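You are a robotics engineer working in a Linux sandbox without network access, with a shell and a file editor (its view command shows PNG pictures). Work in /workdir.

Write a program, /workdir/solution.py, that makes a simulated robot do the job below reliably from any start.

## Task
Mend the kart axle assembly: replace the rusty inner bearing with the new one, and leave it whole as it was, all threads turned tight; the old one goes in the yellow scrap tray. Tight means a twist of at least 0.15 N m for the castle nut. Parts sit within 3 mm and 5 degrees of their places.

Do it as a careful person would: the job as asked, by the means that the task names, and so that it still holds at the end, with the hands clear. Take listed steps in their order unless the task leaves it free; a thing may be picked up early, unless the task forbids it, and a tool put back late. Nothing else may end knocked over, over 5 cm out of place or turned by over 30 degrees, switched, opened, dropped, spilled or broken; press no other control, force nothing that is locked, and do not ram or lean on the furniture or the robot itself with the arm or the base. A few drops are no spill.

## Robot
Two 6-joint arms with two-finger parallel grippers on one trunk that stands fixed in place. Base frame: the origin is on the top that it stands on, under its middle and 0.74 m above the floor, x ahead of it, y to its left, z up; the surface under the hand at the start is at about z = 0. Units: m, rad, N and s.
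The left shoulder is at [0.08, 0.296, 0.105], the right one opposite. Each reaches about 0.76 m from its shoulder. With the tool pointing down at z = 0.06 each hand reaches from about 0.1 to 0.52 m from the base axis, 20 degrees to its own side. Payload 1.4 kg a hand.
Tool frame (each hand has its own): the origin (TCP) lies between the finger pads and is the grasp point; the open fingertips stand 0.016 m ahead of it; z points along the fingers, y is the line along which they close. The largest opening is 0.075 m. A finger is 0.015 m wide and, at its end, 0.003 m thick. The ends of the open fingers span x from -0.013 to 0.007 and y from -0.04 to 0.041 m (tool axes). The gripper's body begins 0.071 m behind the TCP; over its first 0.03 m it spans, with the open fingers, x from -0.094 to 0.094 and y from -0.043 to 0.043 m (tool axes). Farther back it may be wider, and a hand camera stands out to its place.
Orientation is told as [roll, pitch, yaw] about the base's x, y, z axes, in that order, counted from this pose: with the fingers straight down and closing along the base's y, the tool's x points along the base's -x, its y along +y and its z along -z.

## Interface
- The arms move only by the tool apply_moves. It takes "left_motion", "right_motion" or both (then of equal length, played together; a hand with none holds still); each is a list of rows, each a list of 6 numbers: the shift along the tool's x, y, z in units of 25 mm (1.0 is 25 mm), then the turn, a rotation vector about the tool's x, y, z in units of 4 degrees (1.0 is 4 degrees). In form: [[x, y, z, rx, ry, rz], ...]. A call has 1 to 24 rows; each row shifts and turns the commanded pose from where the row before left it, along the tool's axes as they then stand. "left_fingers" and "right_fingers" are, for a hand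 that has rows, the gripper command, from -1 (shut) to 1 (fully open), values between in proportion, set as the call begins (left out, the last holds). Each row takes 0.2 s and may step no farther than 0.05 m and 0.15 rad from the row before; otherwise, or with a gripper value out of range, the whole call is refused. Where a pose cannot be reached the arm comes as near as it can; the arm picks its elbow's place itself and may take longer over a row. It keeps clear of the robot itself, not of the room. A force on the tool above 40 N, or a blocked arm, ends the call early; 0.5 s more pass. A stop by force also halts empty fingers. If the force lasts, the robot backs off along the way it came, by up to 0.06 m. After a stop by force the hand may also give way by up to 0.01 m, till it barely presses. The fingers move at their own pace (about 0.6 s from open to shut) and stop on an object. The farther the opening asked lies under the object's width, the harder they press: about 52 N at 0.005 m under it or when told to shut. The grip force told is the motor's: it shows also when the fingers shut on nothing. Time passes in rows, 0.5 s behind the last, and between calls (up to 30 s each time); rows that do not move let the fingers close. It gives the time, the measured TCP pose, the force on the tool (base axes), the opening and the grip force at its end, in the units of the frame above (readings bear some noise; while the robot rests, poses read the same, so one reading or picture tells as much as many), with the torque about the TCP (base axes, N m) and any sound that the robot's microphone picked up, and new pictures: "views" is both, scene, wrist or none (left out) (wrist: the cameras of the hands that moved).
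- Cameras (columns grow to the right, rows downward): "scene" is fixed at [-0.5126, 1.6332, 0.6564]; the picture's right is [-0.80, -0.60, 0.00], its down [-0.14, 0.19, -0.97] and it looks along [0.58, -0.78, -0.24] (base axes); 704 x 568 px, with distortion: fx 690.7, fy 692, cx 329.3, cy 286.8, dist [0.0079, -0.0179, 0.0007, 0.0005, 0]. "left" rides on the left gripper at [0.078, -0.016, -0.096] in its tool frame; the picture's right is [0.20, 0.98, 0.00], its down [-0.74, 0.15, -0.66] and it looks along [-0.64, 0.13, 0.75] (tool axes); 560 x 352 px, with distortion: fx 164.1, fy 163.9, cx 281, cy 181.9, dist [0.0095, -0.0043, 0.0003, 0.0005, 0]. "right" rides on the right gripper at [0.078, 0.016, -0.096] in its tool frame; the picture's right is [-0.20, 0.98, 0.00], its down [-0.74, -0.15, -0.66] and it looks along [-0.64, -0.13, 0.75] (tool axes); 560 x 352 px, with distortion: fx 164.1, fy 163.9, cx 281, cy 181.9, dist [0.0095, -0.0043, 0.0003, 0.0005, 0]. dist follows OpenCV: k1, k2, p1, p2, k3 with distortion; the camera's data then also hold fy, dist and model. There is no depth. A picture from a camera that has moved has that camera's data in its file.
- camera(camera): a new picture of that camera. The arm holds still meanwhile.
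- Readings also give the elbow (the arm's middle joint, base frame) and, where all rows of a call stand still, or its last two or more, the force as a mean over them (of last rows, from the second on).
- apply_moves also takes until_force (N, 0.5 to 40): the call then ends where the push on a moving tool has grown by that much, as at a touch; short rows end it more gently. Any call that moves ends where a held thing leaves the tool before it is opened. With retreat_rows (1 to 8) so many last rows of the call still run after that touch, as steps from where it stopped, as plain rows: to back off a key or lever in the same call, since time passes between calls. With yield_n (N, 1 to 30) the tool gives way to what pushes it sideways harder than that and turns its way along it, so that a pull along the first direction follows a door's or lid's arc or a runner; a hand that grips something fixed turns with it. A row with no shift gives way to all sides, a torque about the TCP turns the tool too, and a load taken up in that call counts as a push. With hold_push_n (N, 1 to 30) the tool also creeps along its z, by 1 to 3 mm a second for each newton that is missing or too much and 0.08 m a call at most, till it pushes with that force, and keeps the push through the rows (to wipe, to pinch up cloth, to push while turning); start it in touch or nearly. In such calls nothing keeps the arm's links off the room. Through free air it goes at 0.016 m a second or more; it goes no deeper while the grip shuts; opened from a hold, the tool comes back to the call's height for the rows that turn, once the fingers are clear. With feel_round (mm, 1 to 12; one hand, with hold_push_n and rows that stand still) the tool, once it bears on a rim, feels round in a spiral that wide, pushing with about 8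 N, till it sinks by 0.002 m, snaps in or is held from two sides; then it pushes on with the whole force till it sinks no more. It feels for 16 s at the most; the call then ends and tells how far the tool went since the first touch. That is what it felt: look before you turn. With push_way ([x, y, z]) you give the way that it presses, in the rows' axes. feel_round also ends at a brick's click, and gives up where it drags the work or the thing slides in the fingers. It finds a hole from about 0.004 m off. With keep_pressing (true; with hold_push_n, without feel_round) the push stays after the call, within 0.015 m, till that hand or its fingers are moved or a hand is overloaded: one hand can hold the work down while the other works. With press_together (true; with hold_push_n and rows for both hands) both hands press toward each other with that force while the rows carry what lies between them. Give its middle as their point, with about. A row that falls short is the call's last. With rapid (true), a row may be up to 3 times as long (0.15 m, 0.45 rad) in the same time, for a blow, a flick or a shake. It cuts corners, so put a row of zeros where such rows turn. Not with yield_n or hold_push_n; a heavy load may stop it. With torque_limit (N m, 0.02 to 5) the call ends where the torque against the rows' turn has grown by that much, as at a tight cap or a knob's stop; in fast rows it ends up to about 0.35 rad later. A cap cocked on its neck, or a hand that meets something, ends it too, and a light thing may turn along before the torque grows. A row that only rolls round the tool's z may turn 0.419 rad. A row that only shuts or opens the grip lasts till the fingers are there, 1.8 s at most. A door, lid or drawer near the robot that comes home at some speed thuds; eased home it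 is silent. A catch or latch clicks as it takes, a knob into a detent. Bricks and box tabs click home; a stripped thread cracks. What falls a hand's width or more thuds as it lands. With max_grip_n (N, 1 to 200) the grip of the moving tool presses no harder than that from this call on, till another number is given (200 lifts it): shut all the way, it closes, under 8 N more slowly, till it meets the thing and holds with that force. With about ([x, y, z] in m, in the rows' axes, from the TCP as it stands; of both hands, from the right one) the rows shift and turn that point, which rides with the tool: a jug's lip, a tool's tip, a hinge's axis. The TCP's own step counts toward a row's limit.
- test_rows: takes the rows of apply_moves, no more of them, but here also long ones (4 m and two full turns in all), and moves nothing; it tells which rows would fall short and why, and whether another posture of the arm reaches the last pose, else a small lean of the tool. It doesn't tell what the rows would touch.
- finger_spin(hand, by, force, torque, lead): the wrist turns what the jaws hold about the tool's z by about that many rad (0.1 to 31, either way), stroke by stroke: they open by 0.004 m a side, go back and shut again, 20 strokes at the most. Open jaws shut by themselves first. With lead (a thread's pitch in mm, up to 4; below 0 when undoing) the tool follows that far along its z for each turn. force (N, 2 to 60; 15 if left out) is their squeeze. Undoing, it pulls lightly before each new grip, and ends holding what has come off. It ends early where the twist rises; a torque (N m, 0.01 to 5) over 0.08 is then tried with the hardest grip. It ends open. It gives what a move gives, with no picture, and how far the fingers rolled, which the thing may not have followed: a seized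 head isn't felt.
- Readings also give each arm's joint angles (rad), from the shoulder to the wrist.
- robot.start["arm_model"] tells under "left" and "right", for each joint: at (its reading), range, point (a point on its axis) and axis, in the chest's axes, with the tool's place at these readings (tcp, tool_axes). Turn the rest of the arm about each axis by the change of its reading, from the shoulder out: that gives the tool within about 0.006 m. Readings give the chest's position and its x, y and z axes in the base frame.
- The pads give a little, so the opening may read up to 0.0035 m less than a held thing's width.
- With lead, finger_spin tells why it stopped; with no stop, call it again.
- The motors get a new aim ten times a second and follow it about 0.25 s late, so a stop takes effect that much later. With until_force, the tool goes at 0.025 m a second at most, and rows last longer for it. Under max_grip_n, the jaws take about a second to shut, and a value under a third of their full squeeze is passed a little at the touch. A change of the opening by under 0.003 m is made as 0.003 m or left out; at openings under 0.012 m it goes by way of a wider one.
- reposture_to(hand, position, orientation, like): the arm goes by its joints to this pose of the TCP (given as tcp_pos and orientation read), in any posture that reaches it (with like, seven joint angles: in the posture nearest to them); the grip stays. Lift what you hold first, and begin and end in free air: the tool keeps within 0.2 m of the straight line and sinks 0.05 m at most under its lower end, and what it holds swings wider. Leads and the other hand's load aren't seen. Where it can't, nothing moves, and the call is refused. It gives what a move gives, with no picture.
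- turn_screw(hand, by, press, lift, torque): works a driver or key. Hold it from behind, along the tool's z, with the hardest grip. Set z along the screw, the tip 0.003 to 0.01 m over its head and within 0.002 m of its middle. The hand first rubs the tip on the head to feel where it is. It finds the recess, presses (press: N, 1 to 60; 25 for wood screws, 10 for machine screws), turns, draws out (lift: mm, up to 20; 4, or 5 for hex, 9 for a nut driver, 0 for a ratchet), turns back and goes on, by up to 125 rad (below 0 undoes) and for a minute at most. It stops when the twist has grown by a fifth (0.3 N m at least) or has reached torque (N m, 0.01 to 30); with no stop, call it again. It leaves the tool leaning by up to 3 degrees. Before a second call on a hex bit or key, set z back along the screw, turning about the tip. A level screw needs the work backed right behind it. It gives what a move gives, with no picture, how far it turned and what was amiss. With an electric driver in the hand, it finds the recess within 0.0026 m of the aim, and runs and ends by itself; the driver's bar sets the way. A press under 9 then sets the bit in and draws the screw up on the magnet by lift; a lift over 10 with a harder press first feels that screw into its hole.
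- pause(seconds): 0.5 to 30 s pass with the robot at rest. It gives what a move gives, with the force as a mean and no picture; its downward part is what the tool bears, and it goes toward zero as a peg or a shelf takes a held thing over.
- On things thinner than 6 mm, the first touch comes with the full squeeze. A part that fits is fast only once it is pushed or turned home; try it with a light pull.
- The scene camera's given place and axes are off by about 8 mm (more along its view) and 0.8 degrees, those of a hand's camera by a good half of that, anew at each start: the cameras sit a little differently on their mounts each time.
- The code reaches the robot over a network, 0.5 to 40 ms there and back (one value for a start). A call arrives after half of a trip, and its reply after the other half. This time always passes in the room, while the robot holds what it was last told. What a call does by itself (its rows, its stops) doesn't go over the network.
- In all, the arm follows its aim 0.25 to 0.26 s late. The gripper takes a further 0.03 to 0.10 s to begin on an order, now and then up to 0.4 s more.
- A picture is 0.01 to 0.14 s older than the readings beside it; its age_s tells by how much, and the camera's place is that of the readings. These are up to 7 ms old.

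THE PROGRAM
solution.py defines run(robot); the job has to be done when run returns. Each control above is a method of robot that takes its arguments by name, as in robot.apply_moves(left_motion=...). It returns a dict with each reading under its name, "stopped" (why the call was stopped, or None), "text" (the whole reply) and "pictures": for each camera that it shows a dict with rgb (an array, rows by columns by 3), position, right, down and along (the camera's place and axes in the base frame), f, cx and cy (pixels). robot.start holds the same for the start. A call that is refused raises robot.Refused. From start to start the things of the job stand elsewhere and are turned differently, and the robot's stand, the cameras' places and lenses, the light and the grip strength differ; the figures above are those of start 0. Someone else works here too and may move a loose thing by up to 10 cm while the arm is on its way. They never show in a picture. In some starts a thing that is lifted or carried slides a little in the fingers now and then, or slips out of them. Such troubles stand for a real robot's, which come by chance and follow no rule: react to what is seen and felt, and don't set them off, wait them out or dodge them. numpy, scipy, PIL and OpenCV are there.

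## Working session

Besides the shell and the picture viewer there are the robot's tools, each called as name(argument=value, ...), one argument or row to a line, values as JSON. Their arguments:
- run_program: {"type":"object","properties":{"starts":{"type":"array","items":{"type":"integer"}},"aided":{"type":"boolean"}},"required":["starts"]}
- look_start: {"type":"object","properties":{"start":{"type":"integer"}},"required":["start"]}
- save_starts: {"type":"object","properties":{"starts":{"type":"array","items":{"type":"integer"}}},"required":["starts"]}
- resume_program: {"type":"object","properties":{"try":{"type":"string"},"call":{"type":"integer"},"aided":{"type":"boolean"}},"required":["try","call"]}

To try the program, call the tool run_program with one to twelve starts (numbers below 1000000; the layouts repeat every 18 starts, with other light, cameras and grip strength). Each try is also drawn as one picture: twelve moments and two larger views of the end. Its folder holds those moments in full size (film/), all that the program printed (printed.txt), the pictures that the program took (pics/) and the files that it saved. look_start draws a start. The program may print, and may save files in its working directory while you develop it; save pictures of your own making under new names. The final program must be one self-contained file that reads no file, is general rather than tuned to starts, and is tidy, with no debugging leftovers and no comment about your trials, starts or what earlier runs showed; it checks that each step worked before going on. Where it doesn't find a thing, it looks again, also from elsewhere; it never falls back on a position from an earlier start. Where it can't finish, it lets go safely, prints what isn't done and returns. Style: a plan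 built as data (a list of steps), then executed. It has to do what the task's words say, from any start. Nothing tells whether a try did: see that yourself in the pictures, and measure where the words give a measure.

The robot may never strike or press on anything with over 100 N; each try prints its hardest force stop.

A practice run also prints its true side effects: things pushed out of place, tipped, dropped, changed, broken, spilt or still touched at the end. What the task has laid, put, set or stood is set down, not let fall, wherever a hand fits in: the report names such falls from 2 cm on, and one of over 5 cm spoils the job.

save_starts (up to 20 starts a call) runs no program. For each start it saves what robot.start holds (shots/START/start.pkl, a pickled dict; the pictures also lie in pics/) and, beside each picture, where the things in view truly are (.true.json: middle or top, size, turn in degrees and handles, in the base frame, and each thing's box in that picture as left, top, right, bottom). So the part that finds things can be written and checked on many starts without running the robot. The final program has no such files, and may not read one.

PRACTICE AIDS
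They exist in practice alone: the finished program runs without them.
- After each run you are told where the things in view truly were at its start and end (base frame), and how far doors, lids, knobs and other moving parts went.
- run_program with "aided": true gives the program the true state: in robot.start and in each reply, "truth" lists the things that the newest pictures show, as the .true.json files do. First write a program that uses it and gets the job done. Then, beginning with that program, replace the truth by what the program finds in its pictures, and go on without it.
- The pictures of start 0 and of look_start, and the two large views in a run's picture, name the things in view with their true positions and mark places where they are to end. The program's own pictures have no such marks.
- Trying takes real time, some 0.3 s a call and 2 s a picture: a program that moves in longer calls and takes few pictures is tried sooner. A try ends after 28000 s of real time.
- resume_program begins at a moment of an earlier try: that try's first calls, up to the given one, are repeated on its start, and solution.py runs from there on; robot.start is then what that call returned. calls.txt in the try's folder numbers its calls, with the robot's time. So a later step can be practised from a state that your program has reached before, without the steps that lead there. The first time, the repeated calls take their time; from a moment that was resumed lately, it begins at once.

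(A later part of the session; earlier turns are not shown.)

run_program(
  starts=[66,67,68,69,70,71,72,73,74,75,76,79],
)

```text
start 66: the program ran to its end; ended at 958 s after 733 calls; force stops 0; side effects: none; picture: runs/031_start66/film.png
truly, at the start (base frame, m): new bearing middle [0.349, 0.128, 0.006], turned -52.0 degrees; kart hub middle [0.215, 0.03, 0.066], turned -90.0 degrees; dust cap middle [0.215, 0.03, 0.11], turned -90.0 degrees; yellow scrap tray top [0.32, 0.25, 0.004], turned -90.0 degrees; yellow scrap tray middle [0.32, 0.25, 0.014], turned -90.0 degrees; carton leaflet middle [0.44, -0.471, 0.133], turned 0.0 degrees; kart axle leaflet middle [0.535, 0.13, 0.133], turned -82.0 degrees; motor leaflet middle [0.54, 0.491, 0.133], turned 180.0 degrees; new spark plug middle [0.238, 0.665, 0.049], turned 180.0 degrees; small returns carton front top flap middle [0.365, -0.691, 0.004], turned to 0.0 degrees (shut 90.0, open 0.0); small returns carton left top flap middle [0.33, -0.695, 0.01], turned to 0.0 degrees (shut 90.0, open 0.0); small returns carton back top flap middle [0.515, -0.691, 0.013], turned to 0.0 degrees (shut 90.0, open 0.0); reed block middle [0.172, 0.665, 0.027], turned 180.0 degrees; parts block middle [0.16, 0.665, 0.013], turned 180.0 degrees
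truly, at the end (base frame, m): kart hub middle [0.215, 0.03, 0.066], turned -90.0 degrees; dust cap middle [0.215, 0.03, 0.11], turned -90.0 degrees; rusty inner bearing middle [0.324, 0.25, 0.01], turned -41.0 degrees; yellow scrap tray top [0.32, 0.25, 0.004], turned -90.0 degrees; yellow scrap tray middle [0.32, 0.25, 0.014], turned -90.0 degrees; carton leaflet middle [0.44, -0.471, 0.133], turned 0.0 degrees; kart axle leaflet middle [0.535, 0.13, 0.133], turned -82.0 degrees; motor leaflet middle [0.54, 0.491, 0.133], turned 180.0 degrees
truly, parts that move: small returns carton front top flap turns from 90 (shut) to 0 (open) degrees: 0 at the start, 0 to 0 on the way, 0 at the end; small returns carton left top flap turns from 90 (shut) to 0 (open) degrees: 0 at the start, 0 to 0 on the way, 0 at the end; small returns carton back top flap turns from 90 (shut) to 0 (open) degrees: 0 at the start, 0 to 0 on the way, 0 at the end

start 67: the program ran to its end; ended at 945 s after 721 calls; force stops 0; side effects: none; picture: runs/031_start67/film.png
truly, at the start (base frame, m): new bearing middle [0.379, -0.145, 0.006], turned -20.0 degrees; kart hub middle [0.265, -0.02, 0.066], turned -90.0 degrees; dust cap middle [0.265, -0.02, 0.11], turned -90.0 degrees; yellow scrap tray top [0.37, 0.2, 0.004], turned -90.0 degrees; yellow scrap tray middle [0.37, 0.2, 0.014], turned -90.0 degrees; motor leaflet middle [0.59, 0.441, 0.133], turned 180.0 degrees; carton leaflet middle [0.49, -0.521, 0.133], turned 0.0 degrees; kart axle leaflet middle [0.605, 0.093, 0.133], turned -102.0 degrees; new spark plug middle [0.288, 0.615, 0.049], turned 180.0 degrees; reed block middle [0.222, 0.615, 0.027], turned 180.0 degrees; parts block middle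 [0.21, 0.615, 0.013], turned 180.0 degrees; small carburetor middle [0.135, 0.615, 0.064], turned 180.0 degrees; filter dish middle [0.3, 0.715, 0.006], turned 180.0 degrees
truly, at the end (base frame, m): new bearing middle [0.265, -0.02, 0.042], turned 8.0 degrees; kart hub middle [0.265, -0.021, 0.066], turned -89.0 degrees; dust cap middle [0.265, -0.021, 0.11], turned -90.0 degrees; rusty inner bearing middle [0.375, 0.206, 0.01], turned -84.0 degrees; yellow scrap tray top [0.37, 0.2, 0.004], turned -90.0 degrees; yellow scrap tray middle [0.37, 0.2, 0.014], turned -90.0 degrees; carton leaflet middle [0.49, -0.521, 0.133], turned 0.0 degrees; new spark plug middle [0.288, 0.615, 0.049], turned 180.0 degrees; reed block middle [0.222, 0.615, 0.027], turned 180.0 degrees; motor leaflet middle [0.59, 0.441, 0.133], turned 180.0 degrees; small carburetor middle [0.135, 0.615, 0.064], turned 180.0 degrees; parts block middle [0.21, 0.615, 0.013], turned 180.0 degrees

start 68: the program ran to its end; ended at 931 s after 702 calls; force stops 0; side effects: none; picture: runs/031_start68/film.png
truly, at the start (base frame, m): new bearing middle [0.353, -0.287, 0.006], turned 77.0 degrees; kart hub middle [0.315, -0.12, 0.066], turned -90.0 degrees; dust cap middle [0.315, -0.12, 0.11], turned -90.0 degrees; yellow scrap tray top [0.42, 0.1, 0.004], turned -90.0 degrees; yellow scrap tray middle [0.42, 0.1, 0.014], turned -90.0 degrees; motor leaflet middle [0.64, 0.341, 0.133], turned 180.0 degrees; new spark plug middle [0.338, 0.515, 0.049], turned 180.0 degrees; kart axle leaflet middle [0.626, -0.046, 0.133], turned -98.0 degrees; reed block middle [0.272, 0.515, 0.027], turned 180.0 degrees; parts block middle [0.26, 0.515, 0.013], turned 180.0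 degrees; carton leaflet middle [0.54, -0.621, 0.133], turned 0.0 degrees; filter dish middle [0.35, 0.615, 0.006], turned 180.0 degrees
truly, at the end (base frame, m): kart hub middle [0.315, -0.121, 0.066], turned -91.0 degrees; dust cap middle [0.315, -0.121, 0.11], turned -90.0 degrees; rusty inner bearing middle [0.423, 0.103, 0.01], turned -77.0 degrees; yellow scrap tray top [0.42, 0.1, 0.004], turned -90.0 degrees; new spark plug middle [0.338, 0.515, 0.049], turned 180.0 degrees; parts block middle [0.26, 0.515, 0.013], turned 180.0 degrees; yellow scrap tray middle [0.42, 0.1, 0.014], turned -90.0 degrees

start 69: the program ran to its end; ended at 1014 s after 753 calls; force stops 0; side effects: none; picture: runs/031_start69/film.png
truly, at the start (base frame, m): new bearing middle [0.283, -0.065, 0.006], turned 19.0 degrees; kart hub middle [0.265, 0.03, 0.066], turned -90.0 degrees; dust cap middle [0.265, 0.03, 0.11], turned -90.0 degrees; yellow scrap tray top [0.37, 0.25, 0.004], turned -90.0 degrees; yellow scrap tray middle [0.37, 0.25, 0.014], turned -90.0 degrees; carton leaflet middle [0.49, -0.471, 0.133], turned 0.0 degrees; kart axle leaflet middle [0.582, 0.119, 0.133], turned -89.0 degrees; motor leaflet middle [0.59, 0.491, 0.133], turned 180.0 degrees; new spark plug middle [0.288, 0.665, 0.049], turned 180.0 degrees; small returns carton front top flap middle [0.415, -0.691, 0.004], turned to 0.0 degrees (shut 90.0, open 0.0); small returns carton left top flap middle [0.38, -0.695, 0.01], turned to 0.0 degrees (shut 90.0, open 0.0); reed block middle [0.222, 0.665, 0.027], turned 180.0 degrees; label feeder middle [0.18, -0.654, 0.038], turned 0.0 degrees; parts block middle [0.21, 0.665, 0.013], turned 180.0 degrees
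truly, at the end (base frame, m): kart hub middle [0.265, 0.031, 0.066], turned -91.0 degrees; dust cap middle [0.265, 0.031, 0.11], turned -90.0 degrees; rusty inner bearing middle [0.376, 0.25, 0.01], turned -53.0 degrees; yellow scrap tray top [0.374, 0.251, 0.004], turned -90.0 degrees; yellow scrap tray middle [0.374, 0.251, 0.014], turned -90.0 degrees; carton leaflet middle [0.49, -0.471, 0.133], turned 0.0 degrees; kart axle leaflet middle [0.582, 0.119, 0.133], turned -89.0 degrees
truly, parts that move: small returns carton front top flap turns from 90 (shut) to 0 (open) degrees: 0 at the start, 0 to 0 on the way, 0 at the end; small returns carton left top flap turns from 90 (shut) to 0 (open) degrees: 0 at the start, 0 to 0 on the way, 0 at the end

start 70: the program ran to its end; ended at 983 s after 725 calls; force stops 0; side effects: none; picture: runs/031_start70/film.png
truly, at the start (base frame, m): kart hub middle [0.215, -0.12, 0.066], turned -90.0 degrees; dust cap middle [0.215, -0.12, 0.11], turned -90.0 degrees; yellow scrap tray top [0.32, 0.1, 0.004], turned -90.0 degrees; yellow scrap tray middle [0.32, 0.1, 0.014], turned -90.0 degrees; motor leaflet middle [0.54, 0.341, 0.133], turned 180.0 degrees; kart axle leaflet middle [0.532, -0.031, 0.133], turned -78.0 degrees; carton leaflet middle [0.44, -0.621, 0.133], turned 0.0 degrees; new spark plug middle [0.238, 0.515, 0.049], turned 180.0 degrees; reed block middle [0.172, 0.515, 0.027], turned 180.0 degrees; parts block middle [0.16, 0.515, 0.013], turned 180.0 degrees; finned cylinder middle [0.653, 0.526, 0.026], turned -174.0 degrees; small carburetor middle [0.085, 0.515, 0.064], turned 180.0 degrees; filter dish middle [0.25, 0.615, 0.006], turned 180.0 degrees
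truly, at the end (base frame, m): new bearing middle [0.215, -0.12, 0.042], turned 176.0 degrees; kart hub middle [0.215, -0.12, 0.066], turned -89.0 degrees; axle collar middle [0.215, -0.12, 0.106], turned -89.0 degrees; dust cap middle [0.215, -0.12, 0.11], turned -90.0 degrees; new spark plug middle [0.238, 0.515, 0.049], turned 180.0 degrees; motor leaflet middle [0.54, 0.341, 0.133], turned 180.0 degrees; reed block middle [0.172, 0.515, 0.027], turned 180.0 degrees; yellow scrap tray middle [0.32, 0.1, 0.014], turned -90.0 degrees; small carburetor middle [0.085, 0.515, 0.064], turned 180.0 degrees; parts block middle [0.16, 0.515, 0.013], turned 180.0 degrees; kart axle leaflet middle [0.532, -0.031, 0.133], turned -78.0 degrees; carton leaflet middle [0.44, -0.621, 0.133], turned 0.0 degrees

start 71: the program ran to its end; ended at 968 s after 747 calls; force stops 0; side effects: none; picture: runs/031_start71/film.png
truly, at the start (base frame, m): new bearing middle [0.417, -0.163, 0.006], turned -120.0 degrees; kart hub middle [0.315, 0.08, 0.066], turned -90.0 degrees; dust cap middle [0.315, 0.08, 0.11], turned -90.0 degrees; yellow scrap tray top [0.42, 0.3, 0.004], turned -90.0 degrees; yellow scrap tray middle [0.42, 0.3, 0.014], turned -90.0 degrees; carton leaflet middle [0.54, -0.421, 0.133], turned 0.0 degrees; kart axle leaflet middle [0.635, 0.062, 0.133], turned -84.0 degrees; motor leaflet middle [0.64, 0.541, 0.133], turned 180.0 degrees; label feeder middle [0.23, -0.604, 0.038], turned 0.0 degrees; small returns carton left top flap middle [0.43, -0.645, 0.01], turned to 0.0 degrees (shut 90.0, open 0.0); small returns carton front top flap middle [0.465, -0.641, 0.004], turned to 0.0 degrees (shut 90.0, open 0.0); new spark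 plug middle [0.338, 0.715, 0.049], turned 180.0 degrees; reed block middle [0.272, 0.715, 0.027], turned 180.0 degrees; small returns carton left wall middle [0.43, -0.73, 0.01], turned to 2.0 degrees (shut 90.0, open 0.0)
truly, at the end (base frame, m): kart hub middle [0.315, 0.081, 0.066], turned -91.0 degrees; dust cap middle [0.315, 0.081, 0.11], turned -88.0 degrees; rusty inner bearing middle [0.426, 0.3, 0.01], turned -47.0 degrees; yellow scrap tray top [0.42, 0.3, 0.004], turned -90.0 degrees; yellow scrap tray middle [0.42, 0.3, 0.014], turned -90.0 degrees; carton leaflet middle [0.54, -0.421, 0.133], turned 0.0 degrees; label feeder middle [0.23, -0.604, 0.038], turned 0.0 degrees
truly, parts that move: small returns carton left top flap turns from 90 (shut) to 0 (open) degrees: 0 at the start, 0 to 0 on the way, 0 at the end; small returns carton front top flap turns from 90 (shut) to 0 (open) degrees: 0 at the start, 0 to 0 on the way, 0 at the end; small returns carton left wall turns from 90 (shut) to 0 (open) degrees: 2 at the start, 2 to 2 on the way, 2 at the end

start 72: the program ran to its end; ended at 947 s after 705 calls; force stops 0; side effects: none; picture: runs/031_start72/film.png
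truly, at the start (base frame, m): new bearing middle [0.183, -0.222, 0.006], turned 43.0 degrees; kart hub middle [0.265, -0.12, 0.066], turned -90.0 degrees; dust cap middle [0.265, -0.12, 0.11], turned -90.0 degrees; yellow scrap tray top [0.37, 0.1, 0.004], turned -90.0 degrees; yellow scrap tray middle [0.37, 0.1, 0.014], turned -90.0 degrees; kart axle leaflet middle [0.545, -0.096, 0.133], turned -87.0 degrees; motor leaflet middle [0.59, 0.341, 0.133], turned 180.0 degrees; new spark plug middle [0.288, 0.515, 0.049], turned 180.0 degrees; carton leaflet middle [0.49, -0.621, 0.133], turned 0.0 degrees; reed block middle [0.222, 0.515, 0.027], turned 180.0 degrees; parts block middle [0.21, 0.515, 0.013], turned 180.0 degrees; small carburetor middle [0.135, 0.515, 0.064], turned 180.0 degrees; filter dish middle [0.3, 0.615, 0.006], turned 180.0 degrees; pleated filter middle [0.21, 0.615, 0.014], turned 180.0 degrees; finned cylinder middle [0.703, 0.526, 0.026], turned -174.0 degrees
truly, at the end (base frame, m): new bearing middle [0.265, -0.12, 0.042], turned -20.0 degrees; kart hub middle [0.266, -0.12, 0.066], turned -90.0 degrees; dust cap middle [0.266, -0.12, 0.11], turned -91.0 degrees; yellow scrap tray top [0.37, 0.1, 0.004], turned -90.0 degrees; new spark plug middle [0.288, 0.515, 0.049], turned 180.0 degrees; reed block middle [0.222, 0.515, 0.027], turned 180.0 degrees; small carburetor middle [0.135, 0.515, 0.064], turned 180.0 degrees; parts block middle [0.21, 0.515, 0.013], turned 180.0 degrees; yellow scrap tray middle [0.37, 0.1, 0.014], turned -90.0 degrees; kart axle leaflet middle [0.545, -0.096, 0.133], turned -87.0 degrees; motor leaflet middle [0.59, 0.341, 0.133], turned 180.0 degrees; pleated filter middle [0.21, 0.615, 0.014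], turned 180.0 degrees

start 73: the program ran to its end; ended at 911 s after 687 calls; force stops 0; side effects: none; picture: runs/031_start73/film.png
truly, at the start (base frame, m): new bearing middle [0.124, -0.026, 0.006], turned 114.0 degrees; kart hub middle [0.265, -0.07, 0.066], turned -90.0 degrees; dust cap middle [0.265, -0.07, 0.11], turned -90.0 degrees; yellow scrap tray top [0.37, 0.15, 0.004], turned -90.0 degrees; yellow scrap tray middle [0.37, 0.15, 0.014], turned -90.0 degrees; new spark plug middle [0.288, 0.565, 0.049], turned 180.0 degrees; reed block middle [0.222, 0.565, 0.027], turned 180.0 degrees; carton leaflet middle [0.49, -0.571, 0.133], turned 0.0 degrees; parts block middle [0.21, 0.565, 0.013], turned 180.0 degrees; motor leaflet middle [0.59, 0.391, 0.133], turned 180.0 degrees; small carburetor middle [0.135, 0.565, 0.064], turned 180.0 degrees; kart axle leaflet middle [0.601, -0.028, 0.133], turned -79.0 degrees; filter dish middle [0.3, 0.665, 0.006], turned 180.0 degrees; pleated filter middle [0.21, 0.665, 0.014], turned 180.0 degrees; filter cover middle [0.12, 0.655, 0.005], turned 180.0 degrees
truly, at the end (base frame, m): new bearing middle [0.265, -0.07, 0.042], turned 86.0 degrees; kart hub middle [0.264, -0.07, 0.066], turned -89.0 degrees; dust cap middle [0.264, -0.07, 0.11], turned -89.0 degrees; rusty inner bearing middle [0.374, 0.157, 0.01], turned -84.0 degrees; yellow scrap tray top [0.37, 0.15, 0.004], turned -90.0 degrees; yellow scrap tray middle [0.37, 0.15, 0.014], turned -90.0 degrees; new spark plug middle [0.288, 0.565, 0.049], turned 180.0 degrees; reed block middle [0.222, 0.565, 0.027], turned 180.0 degrees; small carburetor middle [0.135, 0.565, 0.064], turned 180.0 degrees; parts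 block middle [0.21, 0.565, 0.013], turned 180.0 degrees; motor leaflet middle [0.59, 0.391, 0.133], turned 180.0 degrees; carton leaflet middle [0.49, -0.571, 0.133], turned 0.0 degrees

start 74: the program ran to its end; ended at 1033 s after 766 calls; force stops 0; side effects: none; picture: runs/031_start74/film.png
truly, at the start (base frame, m): new bearing middle [0.43, -0.232, 0.006], turned 141.0 degrees; kart hub middle [0.315, 0.03, 0.066], turned -90.0 degrees; dust cap middle [0.315, 0.03, 0.11], turned -90.0 degrees; yellow scrap tray top [0.42, 0.25, 0.004], turned -90.0 degrees; yellow scrap tray middle [0.42, 0.25, 0.014], turned -90.0 degrees; carton leaflet middle [0.54, -0.471, 0.133], turned 0.0 degrees; motor leaflet middle [0.64, 0.491, 0.133], turned 180.0 degrees; kart axle leaflet middle [0.62, 0.001, 0.133], turned -97.0 degrees; new spark plug middle [0.338, 0.665, 0.049], turned 180.0 degrees; reed block middle [0.272, 0.665, 0.027], turned 180.0 degrees; label feeder middle [0.23, -0.654, 0.038], turned 0.0 degrees; parts block middle [0.26, 0.665, 0.013], turned 180.0 degrees; small returns carton left top flap middle [0.43, -0.695, 0.01], turned to 0.0 degrees (shut 90.0, open 0.0); small returns carton front top flap middle [0.465, -0.691, 0.004], turned to 0.0 degrees (shut 90.0, open 0.0); small carburetor middle [0.185, 0.665, 0.064], turned 180.0 degrees
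truly, at the end (base frame, m): kart hub middle [0.316, 0.03, 0.066], turned -92.0 degrees; dust cap middle [0.316, 0.03, 0.11], turned -90.0 degrees; rusty inner bearing middle [0.424, 0.25, 0.01], turned -55.0 degrees; yellow scrap tray top [0.42, 0.25, 0.004], turned -90.0 degrees; yellow scrap tray middle [0.42, 0.25, 0.014], turned -90.0 degrees; carton leaflet middle [0.54, -0.471, 0.133], turned 0.0 degrees
truly, parts that move: small returns carton left top flap turns from 90 (shut) to 0 (open) degrees: 0 at the start, 0 to 0 on the way, 0 at the end; small returns carton front top flap turns from 90 (shut) to 0 (open) degrees: 0 at the start, 0 to 0 on the way, 0 at the end

start 75: the program ran to its end; ended at 943 s after 680 calls; force stops 0; side effects: none; picture: runs/031_start75/film.png
truly, at the start (base frame, m): new bearing middle [0.105, 0.057, 0.006], turned 74.0 degrees; kart hub middle [0.165, -0.07, 0.066], turned -90.0 degrees; dust cap middle [0.165, -0.07, 0.11], turned -90.0 degrees; yellow scrap tray top [0.27, 0.15, 0.004], turned -90.0 degrees; motor leaflet middle [0.49, 0.393, 0.133], turned 180.0 degrees; yellow scrap tray middle [0.27, 0.15, 0.014], turned -90.0 degrees; carton leaflet middle [0.39, -0.571, 0.133], turned 0.0 degrees; kart axle leaflet middle [0.512, -0.008, 0.133], turned -108.0 degrees; reed block middle [0.122, 0.565, 0.027], turned 180.0 degrees; parts block middle [0.11, 0.565, 0.013], turned 180.0 degrees; filter dish middle [0.2, 0.665, 0.006], turned 180.0 degrees; small carburetor middle [0.035, 0.565, 0.064], turned 180.0 degrees
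truly, at the end (base frame, m): new bearing middle [0.165, -0.07, 0.042], turned -12.0 degrees; kart hub middle [0.165, -0.07, 0.066], turned -89.0 degrees; dust cap middle [0.165, -0.07, 0.11], turned -89.0 degrees; rusty inner bearing middle [0.271, 0.152, 0.01], turned -92.0 degrees; yellow scrap tray top [0.27, 0.15, 0.004], turned -90.0 degrees; motor leaflet middle [0.49, 0.393, 0.133], turned 180.0 degrees; yellow scrap tray middle [0.27, 0.15, 0.014], turned -90.0 degrees; carton leaflet middle [0.39, -0.571, 0.133], turned 0.0 degrees; reed block middle [0.122, 0.565, 0.027], turned 180.0 degrees; parts block middle [0.11, 0.565, 0.013], turned 180.0 degrees

start 76: the simulator could not run this start; take another

start 79: the program ran to its end; ended at 1142 s after 932 calls; force stops 0; side effects: none; picture: runs/031_start79/film.png
truly, at the start (base frame, m): new bearing middle [0.435, -0.226, 0.006], turned -22.0 degrees; kart hub middle [0.315, -0.12, 0.066], turned -90.0 degrees; dust cap middle [0.315, -0.12, 0.11], turned -90.0 degrees; yellow scrap tray top [0.42, 0.1, 0.004], turned -90.0 degrees; yellow scrap tray middle [0.42, 0.1, 0.014], turned -90.0 degrees; motor leaflet middle [0.64, 0.341, 0.133], turned 180.0 degrees; kart axle leaflet middle [0.588, -0.008, 0.133], turned -89.0 degrees; new spark plug middle [0.338, 0.515, 0.049], turned 180.0 degrees; reed block middle [0.272, 0.515, 0.027], turned 180.0 degrees; parts block middle [0.26, 0.515, 0.013], turned 180.0 degrees; carton leaflet middle [0.54, -0.621, 0.133], turned 0.0 degrees; small carburetor middle [0.185, 0.515, 0.064], turned 180.0 degrees; filter dish middle [0.35, 0.615, 0.006], turned 180.0 degrees; pleated filter middle [0.26, 0.615,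 0.014], turned 180.0 degrees
truly, at the end (base frame, m): new bearing middle [0.315, -0.12, 0.042], turned 1.0 degrees; kart hub middle [0.316, -0.12, 0.066], turned -90.0 degrees; dust cap middle [0.316, -0.12, 0.11], turned -91.0 degrees; rusty inner bearing middle [0.426, 0.103, 0.01], turned -79.0 degrees; yellow scrap tray top [0.42, 0.1, 0.004], turned -90.0 degrees; small carburetor middle [0.185, 0.515, 0.064], turned 180.0 degrees; new spark plug middle [0.338, 0.515, 0.049], turned 180.0 degrees; reed block middle [0.272, 0.515, 0.027], turned 180.0 degrees; parts block middle [0.26, 0.515, 0.013], turned 180.0 degrees; yellow scrap tray middle [0.42, 0.1, 0.014], turned -90.0 degrees
```

```bash
cd /workdir && ls runs/031_start70 runs/031_start70/film && cat > tmp/ends.py <<'E'
import sys,glob,cv2,numpy as np
runs=sorted(glob.glob(f'runs/{sys.argv[1]}_start*'),key=lambda r:int(r.split('start')[1]))
tiles=[]
for r in runs:
    fs=sorted(glob.glob(r+'/film/*'))
    fs=[f for f in fs if f.endswith(('png','jpg'))]
    if not fs: continue
    im=cv2.imread(fs[-1]); h,w=im.shape[:2]
    t=cv2.resize(im[int(.15*h):int(.75*h),int(.15*w):int(.85*w)],(420,290),interpolation=cv2.INTER_CUBIC)
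    cv2.putText(t,r.split('start')[1],(5,22),0,0.8,(0,255,255),2); tiles.append(t)
    print(r,repr(open(r+'/printed.txt').read()[:300]))
while len(tiles)%3: tiles.append(np.zeros_like(tiles[0]))
cv2.imwrite('tmp/ends.png',np.vstack([np.hstack(tiles[i:i+3]) for i in range(0,len(tiles),3)]))
E
python3 tmp/ends.py 031
```

```text
runs/031_start70:
calls.txt
film
film.png
pics
printed.txt
solution.py

runs/031_start70/film:
00_0s.png
01_34s.png
02_71s.png
03_110s.png
04_171s.png
05_239s.png
06_333s.png
07_458s.png
08_631s.png
09_737s.png
10_862s.png
11_983s.png
runs/031_start66 ''
runs/031_start67 ''
runs/031_start68 ''
runs/031_start69 ''
runs/031_start70 ''
runs/031_start71 ''
runs/031_start72 ''
runs/031_start73 ''
runs/031_start74 ''
runs/031_start75 ''
runs/031_start79 ''
```

View /workdir/tmp/ends.png

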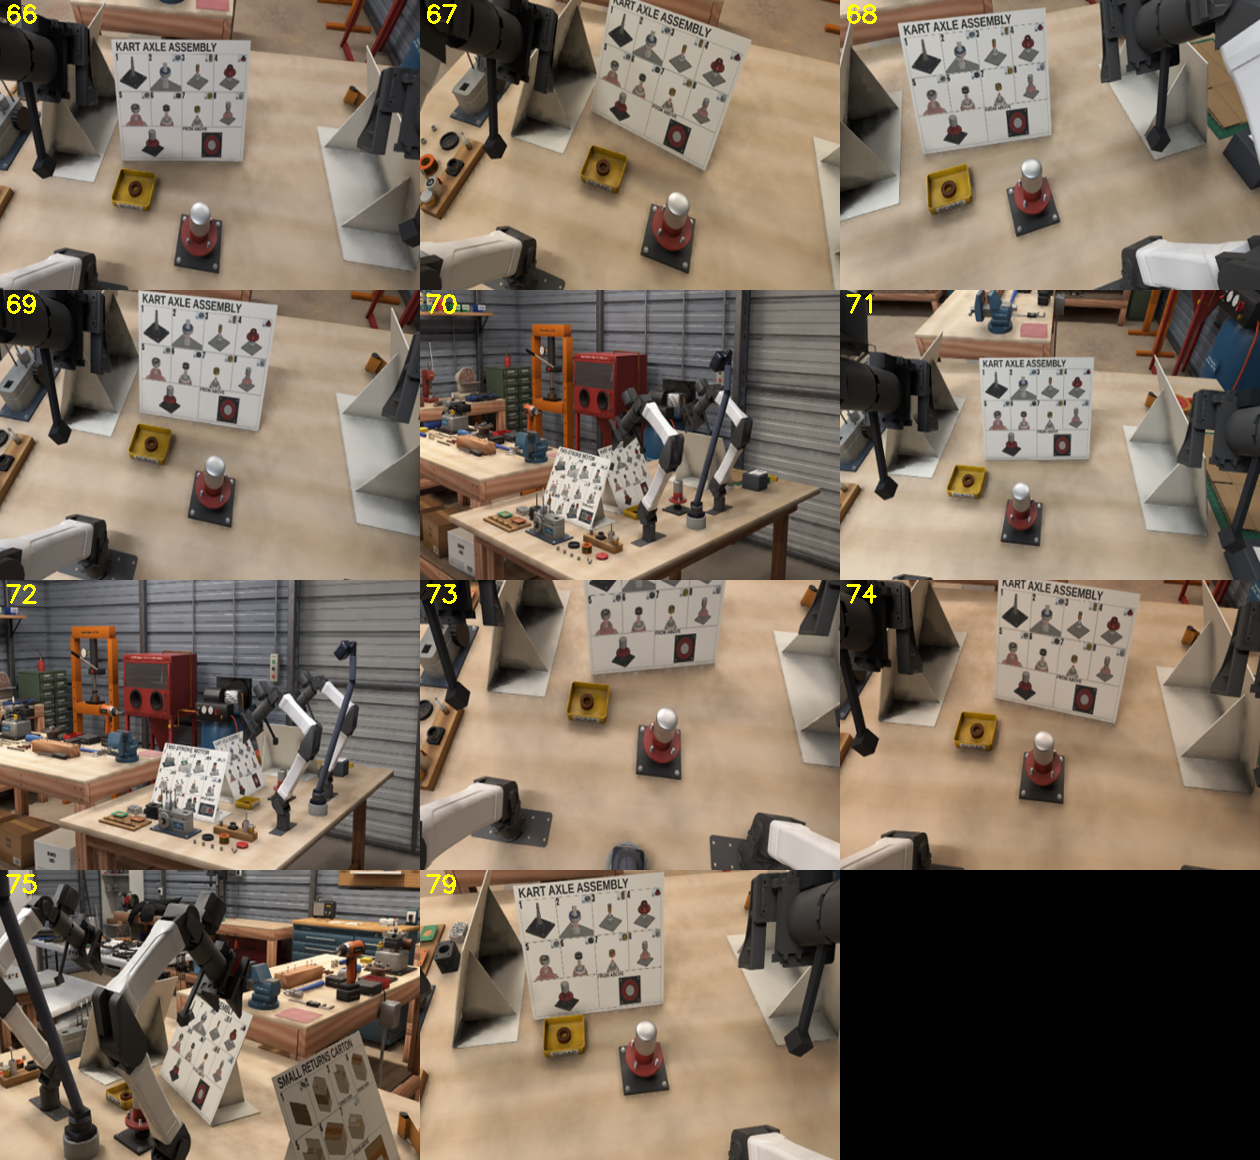

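```bash
cd /workdir && ls runs/031_start70/pics | tail -8; tail -5 runs/031_start70/calls.txt | cut -c1-300; cat > tmp/last.py <<'E'
import sys,glob,cv2,numpy as np
rows=[]
for r in sys.argv[1:]:
    fs=sorted(f for f in glob.glob(f'runs/{r}/pics/*') if f.endswith(('png','jpg')) and 'scene' not in f)
    row=[]
    for f in (fs[-3],fs[-1]):
        t=cv2.imread(f); cv2.putText(t,r+' '+f.split('/')[-1],(5,22),0,0.6,(0,255,255),2); row.append(t)
    rows.append(np.hstack(row))
cv2.imwrite('tmp/last.png',np.vstack(rows))
E
python3 tmp/last.py 031_start70 031_start72 031_start75
```

```text
586_right.json
586_right.png
730_right.json
730_right.png
733_right.json
733_right.png
778_right.json
778_right.png
721 975.8 s apply_moves
722 975.8 s camera
723 976.6 s apply_moves
724 978.5 s apply_moves
725 983.1 s apply_moves
```

View /workdir/tmp/last.png

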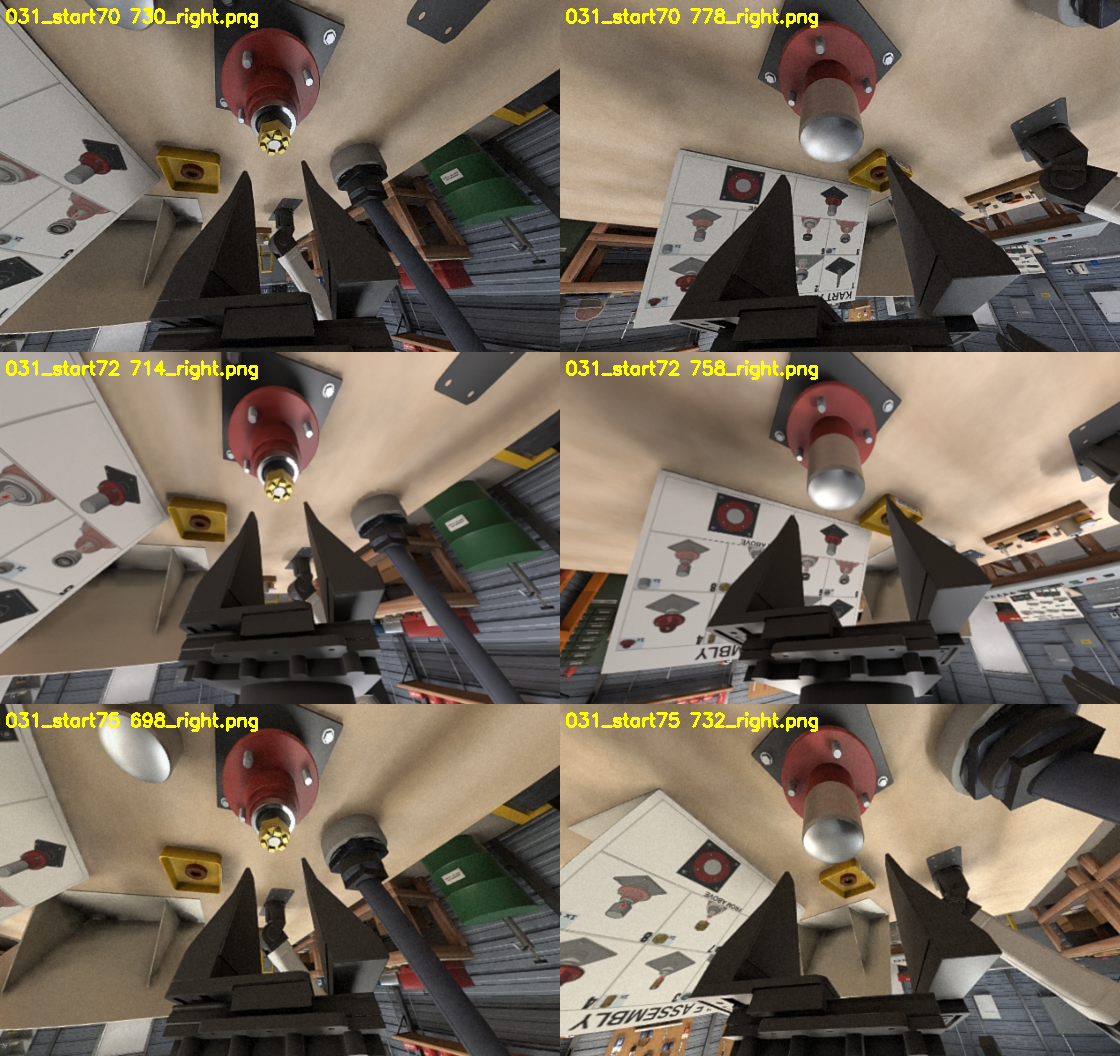

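```bash
cd /workdir && cat > tmp/torq.py <<'E'
import sys,glob,re,numpy as np
for r in sorted(glob.glob(f'runs/{sys.argv[1]}_start*')):
    try: L=open(r+'/trace.txt').read().split('\n')
    except: continue
    i0=[i for i,l in enumerate(L) if '> screw_on' in l]
    if not i0: continue
    i1=[i for i,l in enumerate(L) if '= tighten' in l and 'True' in l]
    if not i1: print(r,'no tight'); continue
    rows=[l for l in L[i0[-1]:i1[-1]] if l and l[0]!='#' and ' Tz ' in l]
    tz=[float(re.search(r'Tz (\S+)',l)[1]) for l in rows]; n=[int(re.search(r'rows (\d+)',l)[1]) for l in rows]; w=[float(re.search(r' w (\S+)',l)[1]) for l in rows]
    free=[t for t,k,x in zip(tz[:-1],n,w) if k>5 and x<25][2:-1]
    yaw=[float(re.search(r'\] \[ *(\S+)',l)[1]) for l in rows[-5:]]
    print(r,'free-running Tz mean %.2f max %.2f'%(np.mean(free),max(free)),'last',tz[-5:],'yaw',yaw)
E
python3 tmp/torq.py 030
```

```text
runs/030_start54 free-running Tz mean 0.09 max 0.36 last [-0.02, 0.14, 0.09, 0.45, 0.52] yaw [120.1, 119.6, 118.4, 118.4, 118.3]
runs/030_start55 free-running Tz mean 0.11 max 0.29 last [0.01, 0.05, 0.15, 0.42, 0.54] yaw [120.4, 117.4, 117.3, 117.3, 117.1]
runs/030_start56 free-running Tz mean 0.09 max 0.34 last [0.04, 0.03, 0.28, 0.41, 0.57] yaw [0.2, -1.7, -1.9, -1.9, -2.1]
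runs/030_start57 free-running Tz mean 0.09 max 0.31 last [0.04, 0.08, 0.35, 0.41, 0.57] yaw [119.8, 118.5, 118.2, 118.2, 118.1]
runs/030_start58 free-running Tz mean 0.10 max 0.37 last [0.03, 0.21, 0.3, 0.48, 0.63] yaw [58.8, 58.7, 58.4, 58.4, 58.3]
runs/030_start59 free-running Tz mean 0.07 max 0.30 last [0.09, 0.0, 0.38, 0.43, 0.73] yaw [-0.1, -2.2, -2.3, -2.3, -2.4]
runs/030_start60 free-running Tz mean 0.10 max 0.27 last [-0.04, 0.11, 0.12, 0.38, 0.58] yaw [119.8, 120.4, 118.8, 118.7, 118.6]
runs/030_start62 free-running Tz mean 0.10 max 0.28 last [0.0, 0.01, 0.26, 0.38, 0.52] yaw [60.0, 58.0, 57.9, 57.8, 57.8]
runs/030_start63 free-running Tz mean 0.08 max 0.26 last [-0.03, 0.06, 0.21, 0.31, 0.6] yaw [0.2, -1.5, -1.7, -1.9, -2.0]
runs/030_start65 free-running Tz mean 0.10 max 0.38 last [0.07, 0.15, 0.27, 0.41, 0.58] yaw [0.4, -1.5, -1.5, -1.5, -1.6]
```

```bash
cd /workdir && grep -n -B8 -A5 "= tighten.*True" runs/030_start54/trace.txt | cut -c1-260; sed -n '640,662p' runs/030_start54/calls.txt
```

```text
811-629 r 878.5 at [ -0.4   1.4 131.5] [ 1.8 17.2] lag [0.8 0.6 0.4] [ 0.6 -0.1  0. ] F [-2.2, -2.3, -1.9] Tz 0.0 w 40.1 rows 1 
812-630 r 882.2 at [  1.7  -2.2 130.3] [120.2  17.3] lag [-0.7 -0.6 -0.9] [-0.3 -0.1  0.1] F [-5.2, -2.2, -2.4] Tz -0.07 w 40.1 rows 15 
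813-631 r 882.9 at [  1.6  -2.4 130.4] [120.1  17.3] lag [-0.4 -1.1 -0.8] [-0.2 -0.   0.3] F [-3.1, -0.5, -1.3] Tz -0.03 w 40.1 rows 1 
814-632 r 883.6 at [  1.5  -2.2 130.4] [120.1  17.3] lag [ 0.3 -1.8 -0.7] [-0.1 -0.   0.3] F [-2.7, -2.8, -2.8] Tz -0.02 w 40.1 rows 1 
815-633 r 884.5 at [  1.1  -2.9 130.7] [119.6  17.3] lag [-0.7 -1.8 -0.5] [-0.2  0.1  0. ] F [-1.6, -1.6, 0.0] Tz 0.14 w 23.2 rows 1 
816-634 r 885.9 at [  1.   -2.9 130.7] [118.4  17.1] lag [ 5.3 -0.5  1.2] [ -2.1  -7.9 118. ] F [-0.5, 0.5, -0.4] Tz 0.09 w 23.2 rows 24 stopped in row 3 (right hand): the torque grew by the amount asked; the commanded pose is now the measured one
817-635 r 886.6 at [  0.8  -2.4 130.7] [118.4  17.1] lag [-0.9 -1.5 -0.4] [-0.4 -0.1  1.2] F [1.1, -2.4, -0.2] Tz 0.45 w 23.2 rows 1 
818-636 r 887.3 at [  0.8  -2.4 130.6] [118.3  17.1] lag [-0.3 -2.  -0.5] [-0.4 -0.2  2. ] F [-0.9, -1.7, 0.5] Tz 0.52 w 23.2 rows 1 
819:#   = tighten 2.0671 0.3009 -> True
820-637 r 888.1 at [  0.6  -2.1 130.5] [118.4  17.1] lag [-0.8 -1.6 -0.6] [-0.4  0.   0.4] F [-1.1, -2.7, -0.4] Tz 0.23 w 23.2 rows 1 
821-638 r 889.0 at [  0.4  -1.  130.6] [118.   17.5] lag [-0.5 -0.9 -0.4] [-0.1  0.2 -0.1] F [-0.5, -0.9, -0.7] Tz 0.05 w 40.1 rows 1 
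822-# > leave_on_axle castle nut
823-639 r 890.1 at [  0.6  -0.8 164.3] [117.3  17.5] lag [ 0.  -1.1 -1.4] [ 0.1 -0.4 -0.5] F [-2.7, -2.3, -3.2] Tz 0.01 w 40.1 rows 3 
824-640 r picture
640 865.5 s apply_moves
641 871.1 s apply_moves
642 876.9 s apply_moves
643 877.6 s apply_moves
644 878.5 s apply_moves
645 882.2 s apply_moves
646 882.9 s apply_moves
647 883.6 s apply_moves
648 884.5 s apply_moves
649 885.9 s apply_moves
650 886.6 s apply_moves
651 887.3 s apply_moves
652 888.1 s apply_moves
653 889.0 s apply_moves
654 890.1 s apply_moves
655 890.1 s camera
656 890.5 s test_rows
657 894.5 s apply_moves
658 894.5 s camera
659 896.2 s apply_moves
660 896.9 s apply_moves
661 897.9 s apply_moves
662 898.8 s apply_moves
```

```bash
cd /workdir && cat > solution.py <<'E'
import numpy as np, math
from scipy.spatial.transform import Rotation
def run(robot):
    r=robot.start
    def R(r): return Rotation.from_euler('xyz',r['right_orientation']).as_matrix()@np.diag([-1.,1,-1])
    def yaw(r): m=R(r); return math.degrees(math.atan2(-m[0,1],m[1,1]))
    y0=yaw(r); cmd=0
    for d in [0.7]*9+[-1.0]*22:
        ax=R(r).T@np.array([0,0,1.])*d/4; cmd+=d
        r=robot.apply_moves(right_motion=[[0,0,0,*ax.tolist()]])
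        print(f"{cmd:.1f}:{yaw(r)-y0:.1f}/{r['right_ft_torque'][2]}/{r['right_gripper_width']*1000:.1f}",[l for l in r['text'].split('\n') if 'heard' in l or 'stopped' in l] or '',end='  ')
        if r['right_ft_torque'][2]>2.5: break
E
```

```text
(no output)
```

resume_program(
  try="030_start54",
  call=652,
)

```text
start 54: the program ran to its end; ended at 910 s after 31 calls; force stops 0; side effects: kh nut is still touched; picture: runs/032_start54/film.png
truly, at the start (base frame, m): new bearing middle [0.183, -0.222, 0.006], turned 43.0 degrees; kart hub middle [0.265, -0.12, 0.066], turned -90.0 degrees; dust cap middle [0.265, -0.12, 0.11], turned -90.0 degrees; yellow scrap tray top [0.37, 0.1, 0.004], turned -90.0 degrees; yellow scrap tray middle [0.37, 0.1, 0.014], turned -90.0 degrees; kart axle leaflet middle [0.545, -0.096, 0.133], turned -87.0 degrees; motor leaflet middle [0.59, 0.341, 0.133], turned 180.0 degrees; new spark plug middle [0.288, 0.515, 0.049], turned 180.0 degrees; carton leaflet middle [0.49, -0.621, 0.133], turned 0.0 degrees; reed block middle [0.222, 0.515, 0.027], turned 180.0 degrees; parts block middle [0.21, 0.515, 0.013], turned 180.0 degrees; small carburetor middle [0.135, 0.515, 0.064], turned 180.0 degrees; filter dish middle [0.3, 0.615, 0.006], turned 180.0 degrees; finned cylinder middle [0.703, 0.526, 0.026], turned -174.0 degrees
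truly, at the end (base frame, m): kart hub middle [0.265, -0.12, 0.066], turned -91.0 degrees; flanged outer bearing middle [0.265, -0.12, 0.093], turned -90.0 degrees; axle collar middle [0.265, -0.12, 0.106], turned -91.0 degrees; castle nut middle [0.265, -0.12, 0.118], turned -90.0 degrees; dust cap middle [0.284, -0.243, 0.025], turned -118.0 degrees; rusty inner bearing middle [0.373, 0.104, 0.01], turned -80.0 degrees; yellow scrap tray top [0.37, 0.1, 0.004], turned -90.0 degrees; yellow scrap tray middle [0.37, 0.1, 0.014], turned -90.0 degrees; kart axle leaflet middle [0.545, -0.096, 0.133], turned -87.0 degrees; new spark plug middle [0.288, 0.515, 0.049], turned 180.0 degrees; reed block middle [0.222, 0.515, 0.027], turned 180.0 degrees; small carburetor middle [0.135, 0.515, 0.064], turned 180.0 degrees; parts block middle [0.21, 0.515, 0.013], turned 180.0 degrees; motor leaflet middle [0.59, 0.341, 0.133], turned 180.0 degrees
0.7:-0.0/0.05/23.2   1.4:-0.0/0.06/23.2   2.1:0.2/-0.11/23.2   2.8:0.5/-0.17/23.2   3.5:0.9/-0.33/23.2   4.2:1.4/-0.28/23.0   4.9:2.3/-0.31/23.0   5.6:2.8/-0.28/23.0   6.3:3.8/-0.28/23.0   5.3:3.7/-0.07/23.0   4.3:3.5/0.08/23.0   3.3:3.5/0.25/23.0   2.3:3.0/0.26/23.0   1.3:2.3/0.36/23.0   0.3:0.9/0.36/23.0   -0.7:0.5/0.54/23.0   -1.7:0.5/0.69/23.0   -2.7:0.4/0.85/23.2   -3.7:-0.3/0.86/23.2   -4.7:-1.0/0.94/23.2   -5.7:-1.5/1.1/23.4   -6.7:-2.1/1.18/23.4   -7.7:-2.7/1.17/23.6   -8.7:-3.9/1.12/23.8   -9.7:-4.4/1.16/23.8   -10.7:-5.5/1.14/23.9   -11.7:-5.8/1.19/23.9   -12.7:-7.4/1.21/24.1   -13.7:-8.5/1.07/24.3   -14.7:-8.9/1.14/24.5   -15.7:-10.4/1.15/24.7
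```

```bash
cd /workdir && grep -n -A12 "> unscrew" runs/030_start54/trace.txt | cut -c1-220; sed -n '56,72p' runs/030_start54/calls.txt; cat > solution.py <<'E'
import numpy as np, math
from scipy.spatial.transform import Rotation
def run(robot):
    S={'r':robot.start,'cmd':0}
    def R(r): return Rotation.from_euler('xyz',r['right_orientation']).as_matrix()@np.diag([-1.,1,-1])
    def yaw(r): m=R(r); return math.degrees(math.atan2(-m[0,1],m[1,1]))
    y0=yaw(S['r'])
    def step(d):
        ax=R(S['r']).T@np.array([0,0,1.])*d/4; S['cmd']+=d
        r=S['r']=robot.apply_moves(right_motion=[[0,0,0,*ax.tolist()]])
        print(f"{S['cmd']:.1f}:{yaw(r)-y0:.1f}/{r['right_ft_torque'][2]}",[l for l in r['text'].split('\n') if 'heard' in l or 'stopped' in l] or '',end=' ')
        return r['right_ft_torque'][2]
    for limit in (0.7,0.95):
        for _ in range(30):
            if step(-0.8)>limit: break
        print('\nback')
        for _ in range(20): step(0.7)
        print('\nforward')
E
```

```text
99:# >> unscrew 0.3
100-60 r 78.9 at [ -2.8  -0.1 165.1] [ 0.1 17. ] lag [-0.9 -0.1 -0.7] [0.1 0.1 0.1] F [-1.1, -2.3, -2.2] Tz 0.05 w 39.7 rows 13 
101-61 r picture
102-#   stand share 0.73
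103-62 r 80.3 at [ -2.1  -0.1 133.5] [ 0.1 16.6] lag [-0.2 -0.  -0.5] [-0.3  0.6  0.1] F [2.4, 2.2, 2.1] Tz 0.0 w 39.7 rows 4 
104-63 r 81.0 at [ -1.4   0.7 131.3] [ 0.1 17.1] lag [0.3 0.6 0.1] [-0.2  0.6  0.2] F [3.7, 2.7, 2.4] Tz 0.03 w 39.7 rows 1 
105-64 r 81.7 at [ -1.9   0.2 131.1] [ 0.2 17.1] lag [0.5 0.4 0.8] [-0.1  0.7  0.2] F [1.3, 1.8, 1.2] Tz -0.02 w 39.7 rows 1 
106-65 r 82.5 at [ -3.   -0.5 130.4] [ 0.1 17.1] lag [-1.   0.1  0.1] [-0.1  0.7  0.2] F [1.4, 1.4, 1.0] Tz 0.03 w 39.7 rows 1 
107-66 r 83.4 at [ -1.8  -0.3 130.4] [ 0.  17.3] lag [-1.1  0.2  0.3] [-0.1  0.6  0.3] F [-0.9, -2.3, -1.5] Tz 0.06 w 39.7 rows 1 
108-67 r 84.3 at [ -1.7   0.2 130.4] [-0.2 17.5] lag [-1.   0.7  0.3] [0.1 0.4 0.1] F [0.8, 0.6, 1.3] Tz 0.07 w 23.0 rows 1 
109-68 r 88.2 at [  0.4  -2.4 131.1] [120.3  16.5] lag [-0.7 -1.5 -1. ] [-0.4 -0.1 -0.3] F [-0.8, 0.6, -2.4] Tz -0.02 w 23.0 rows 16 
110-69 r 89.1 at [  0.6  -1.7 131.4] [120.6  16.9] lag [-0.5 -0.8 -0.6] [-0.   0.  -0.1] F [-2.3, -0.7, -1.2] Tz -0.02 w 39.9 rows 1 
111-70 r 93.0 at [ -0.7  -2.1 128.4] [-0.2 17.9] lag [-0.3 -1.3 -1.6] [ 0.2 -0.   0.2] F [1.0, -1.8, -0.8] Tz 0.08 w 39.9 rows 16 
56 69.2 s apply_moves
57 70.2 s apply_moves
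58 71.1 s apply_moves
59 71.8 s apply_moves
60 72.8 s apply_moves
61 74.3 s apply_moves
62 74.3 s camera
63 78.9 s apply_moves
64 78.9 s camera
65 80.3 s apply_moves
66 81.0 s apply_moves
67 81.7 s apply_moves
68 82.5 s apply_moves
69 83.4 s apply_moves
70 84.3 s apply_moves
71 88.2 s apply_moves
72 89.1 s apply_moves
```

resume_program(
  try="030_start54",
  call=652,
)

```text
start 54: the program ran to its end; ended at 934 s after 64 calls; force stops 0; side effects: kh nut is still touched; picture: runs/033_start54/film.png
truly, at the start (base frame, m): new bearing middle [0.183, -0.222, 0.006], turned 43.0 degrees; kart hub middle [0.265, -0.12, 0.066], turned -90.0 degrees; dust cap middle [0.265, -0.12, 0.11], turned -90.0 degrees; yellow scrap tray top [0.37, 0.1, 0.004], turned -90.0 degrees; yellow scrap tray middle [0.37, 0.1, 0.014], turned -90.0 degrees; kart axle leaflet middle [0.545, -0.096, 0.133], turned -87.0 degrees; motor leaflet middle [0.59, 0.341, 0.133], turned 180.0 degrees; new spark plug middle [0.288, 0.515, 0.049], turned 180.0 degrees; carton leaflet middle [0.49, -0.621, 0.133], turned 0.0 degrees; reed block middle [0.222, 0.515, 0.027], turned 180.0 degrees; parts block middle [0.21, 0.515, 0.013], turned 180.0 degrees; small carburetor middle [0.135, 0.515, 0.064], turned 180.0 degrees; filter dish middle [0.3, 0.615, 0.006], turned 180.0 degrees; finned cylinder middle [0.703, 0.526, 0.026], turned -174.0 degrees
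truly, at the end (base frame, m): kart hub middle [0.265, -0.12, 0.066], turned -91.0 degrees; flanged outer bearing middle [0.265, -0.12, 0.093], turned -90.0 degrees; axle collar middle [0.265, -0.12, 0.106], turned -91.0 degrees; castle nut middle [0.265, -0.12, 0.118], turned -85.0 degrees; dust cap middle [0.284, -0.243, 0.025], turned -118.0 degrees; rusty inner bearing middle [0.373, 0.104, 0.01], turned -80.0 degrees; yellow scrap tray top [0.37, 0.1, 0.004], turned -90.0 degrees; yellow scrap tray middle [0.37, 0.1, 0.014], turned -90.0 degrees; kart axle leaflet middle [0.545, -0.096, 0.133], turned -87.0 degrees; new spark plug middle [0.288, 0.515, 0.049], turned 180.0 degrees; reed block middle [0.222, 0.515, 0.027], turned 180.0 degrees; small carburetor middle [0.135, 0.515, 0.064], turned 180.0 degrees; parts block middle [0.21, 0.515, 0.013], turned 180.0 degrees; motor leaflet middle [0.59, 0.341, 0.133], turned 180.0 degrees
-0.8:-0.2/0.38  -1.6:-0.2/0.51  -2.4:-0.2/0.67  -3.2:-0.3/0.82  
back
-2.5:-0.3/0.78  -1.8:-0.3/0.6  -1.1:-0.3/0.39  -0.4:-0.3/0.32  0.3:-0.2/0.1  1.0:-0.1/0.07  1.7:0.0/-0.02  2.4:0.3/-0.08  3.1:0.6/-0.09  3.8:1.3/-0.24  4.5:1.9/-0.29  5.2:2.2/-0.32  5.9:3.0/-0.26  6.6:4.0/-0.27  7.3:4.2/-0.31  8.0:5.0/-0.32  8.7:5.9/-0.31  9.4:6.5/-0.34  10.1:7.4/-0.36  10.8:8.1/-0.26  
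forward
10.0:8.0/-0.16  9.2:7.9/-0.01  8.4:7.8/0.08  7.6:7.7/0.1  6.8:7.4/0.27  6.0:6.8/0.29  5.2:6.1/0.28  4.4:5.5/0.28  3.6:4.2/0.3  2.8:3.4/0.29  2.0:2.4/0.33  1.2:2.0/0.33  0.4:1.2/0.33  -0.4:1.2/0.48  -1.2:0.9/0.63  -2.0:0.6/0.74  -2.8:0.2/0.83  -3.6:-0.3/0.91  -4.4:-0.4/0.92  -5.2:-1.0/1.13  
back
-4.5:-0.9/0.94  -3.8:-0.9/0.82  -3.1:-0.7/0.81  -2.4:-0.7/0.59  -1.7:-0.5/0.48  -1.0:-0.5/0.31  -0.3:-0.5/0.25  0.4:-0.2/0.03  1.1:-0.2/0.05  1.8:0.4/-0.06  2.5:0.6/-0.1  3.2:0.8/-0.15  3.9:1.3/-0.22  4.6:1.8/-0.28  5.3:2.8/-0.3  6.0:3.1/-0.25  6.7:4.3/-0.32  7.4:4.7/-0.29  8.1:5.3/-0.3  8.8:5.9/-0.26  
forward
```

```bash
cd /workdir && cat > solution.py <<'E'
import numpy as np, math
from scipy.spatial.transform import Rotation
def run(robot):
    S={'r':robot.start,'cmd':0}
    def R(r): return Rotation.from_euler('xyz',r['right_orientation']).as_matrix()@np.diag([-1.,1,-1])
    def yaw(r): m=R(r); return math.degrees(math.atan2(-m[0,1],m[1,1]))
    y0=yaw(S['r'])
    def step(d,**k):
        ax=R(S['r']).T@np.array([0,0,1.])*d/4; S['cmd']+=d
        r=S['r']=robot.apply_moves(right_motion=[[0,0,0,*ax.tolist()]],**k)
        print(f"{S['cmd']:.1f}:{yaw(r)-y0:.1f}/{r['right_ft_torque'][2]}",[l for l in r['text'].split('\n') if 'heard' in l or 'stopped' in l] or '',end=' ')
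        return r['right_ft_torque'][2]
    for _ in range(18): step(0.7)
    print('\nfar')
    for _ in range(6): step(7)
    for _ in range(8): step(0.7)
    print('\nforward')
    for _ in range(10): step(-0.7)
    print('\nopen')
    step(0,right_fingers=0.1)
    for _ in range(9): step(0.7)
    print('\nforward')
    for _ in range(12): step(-0.7)
E
```

```text
(no output)
```

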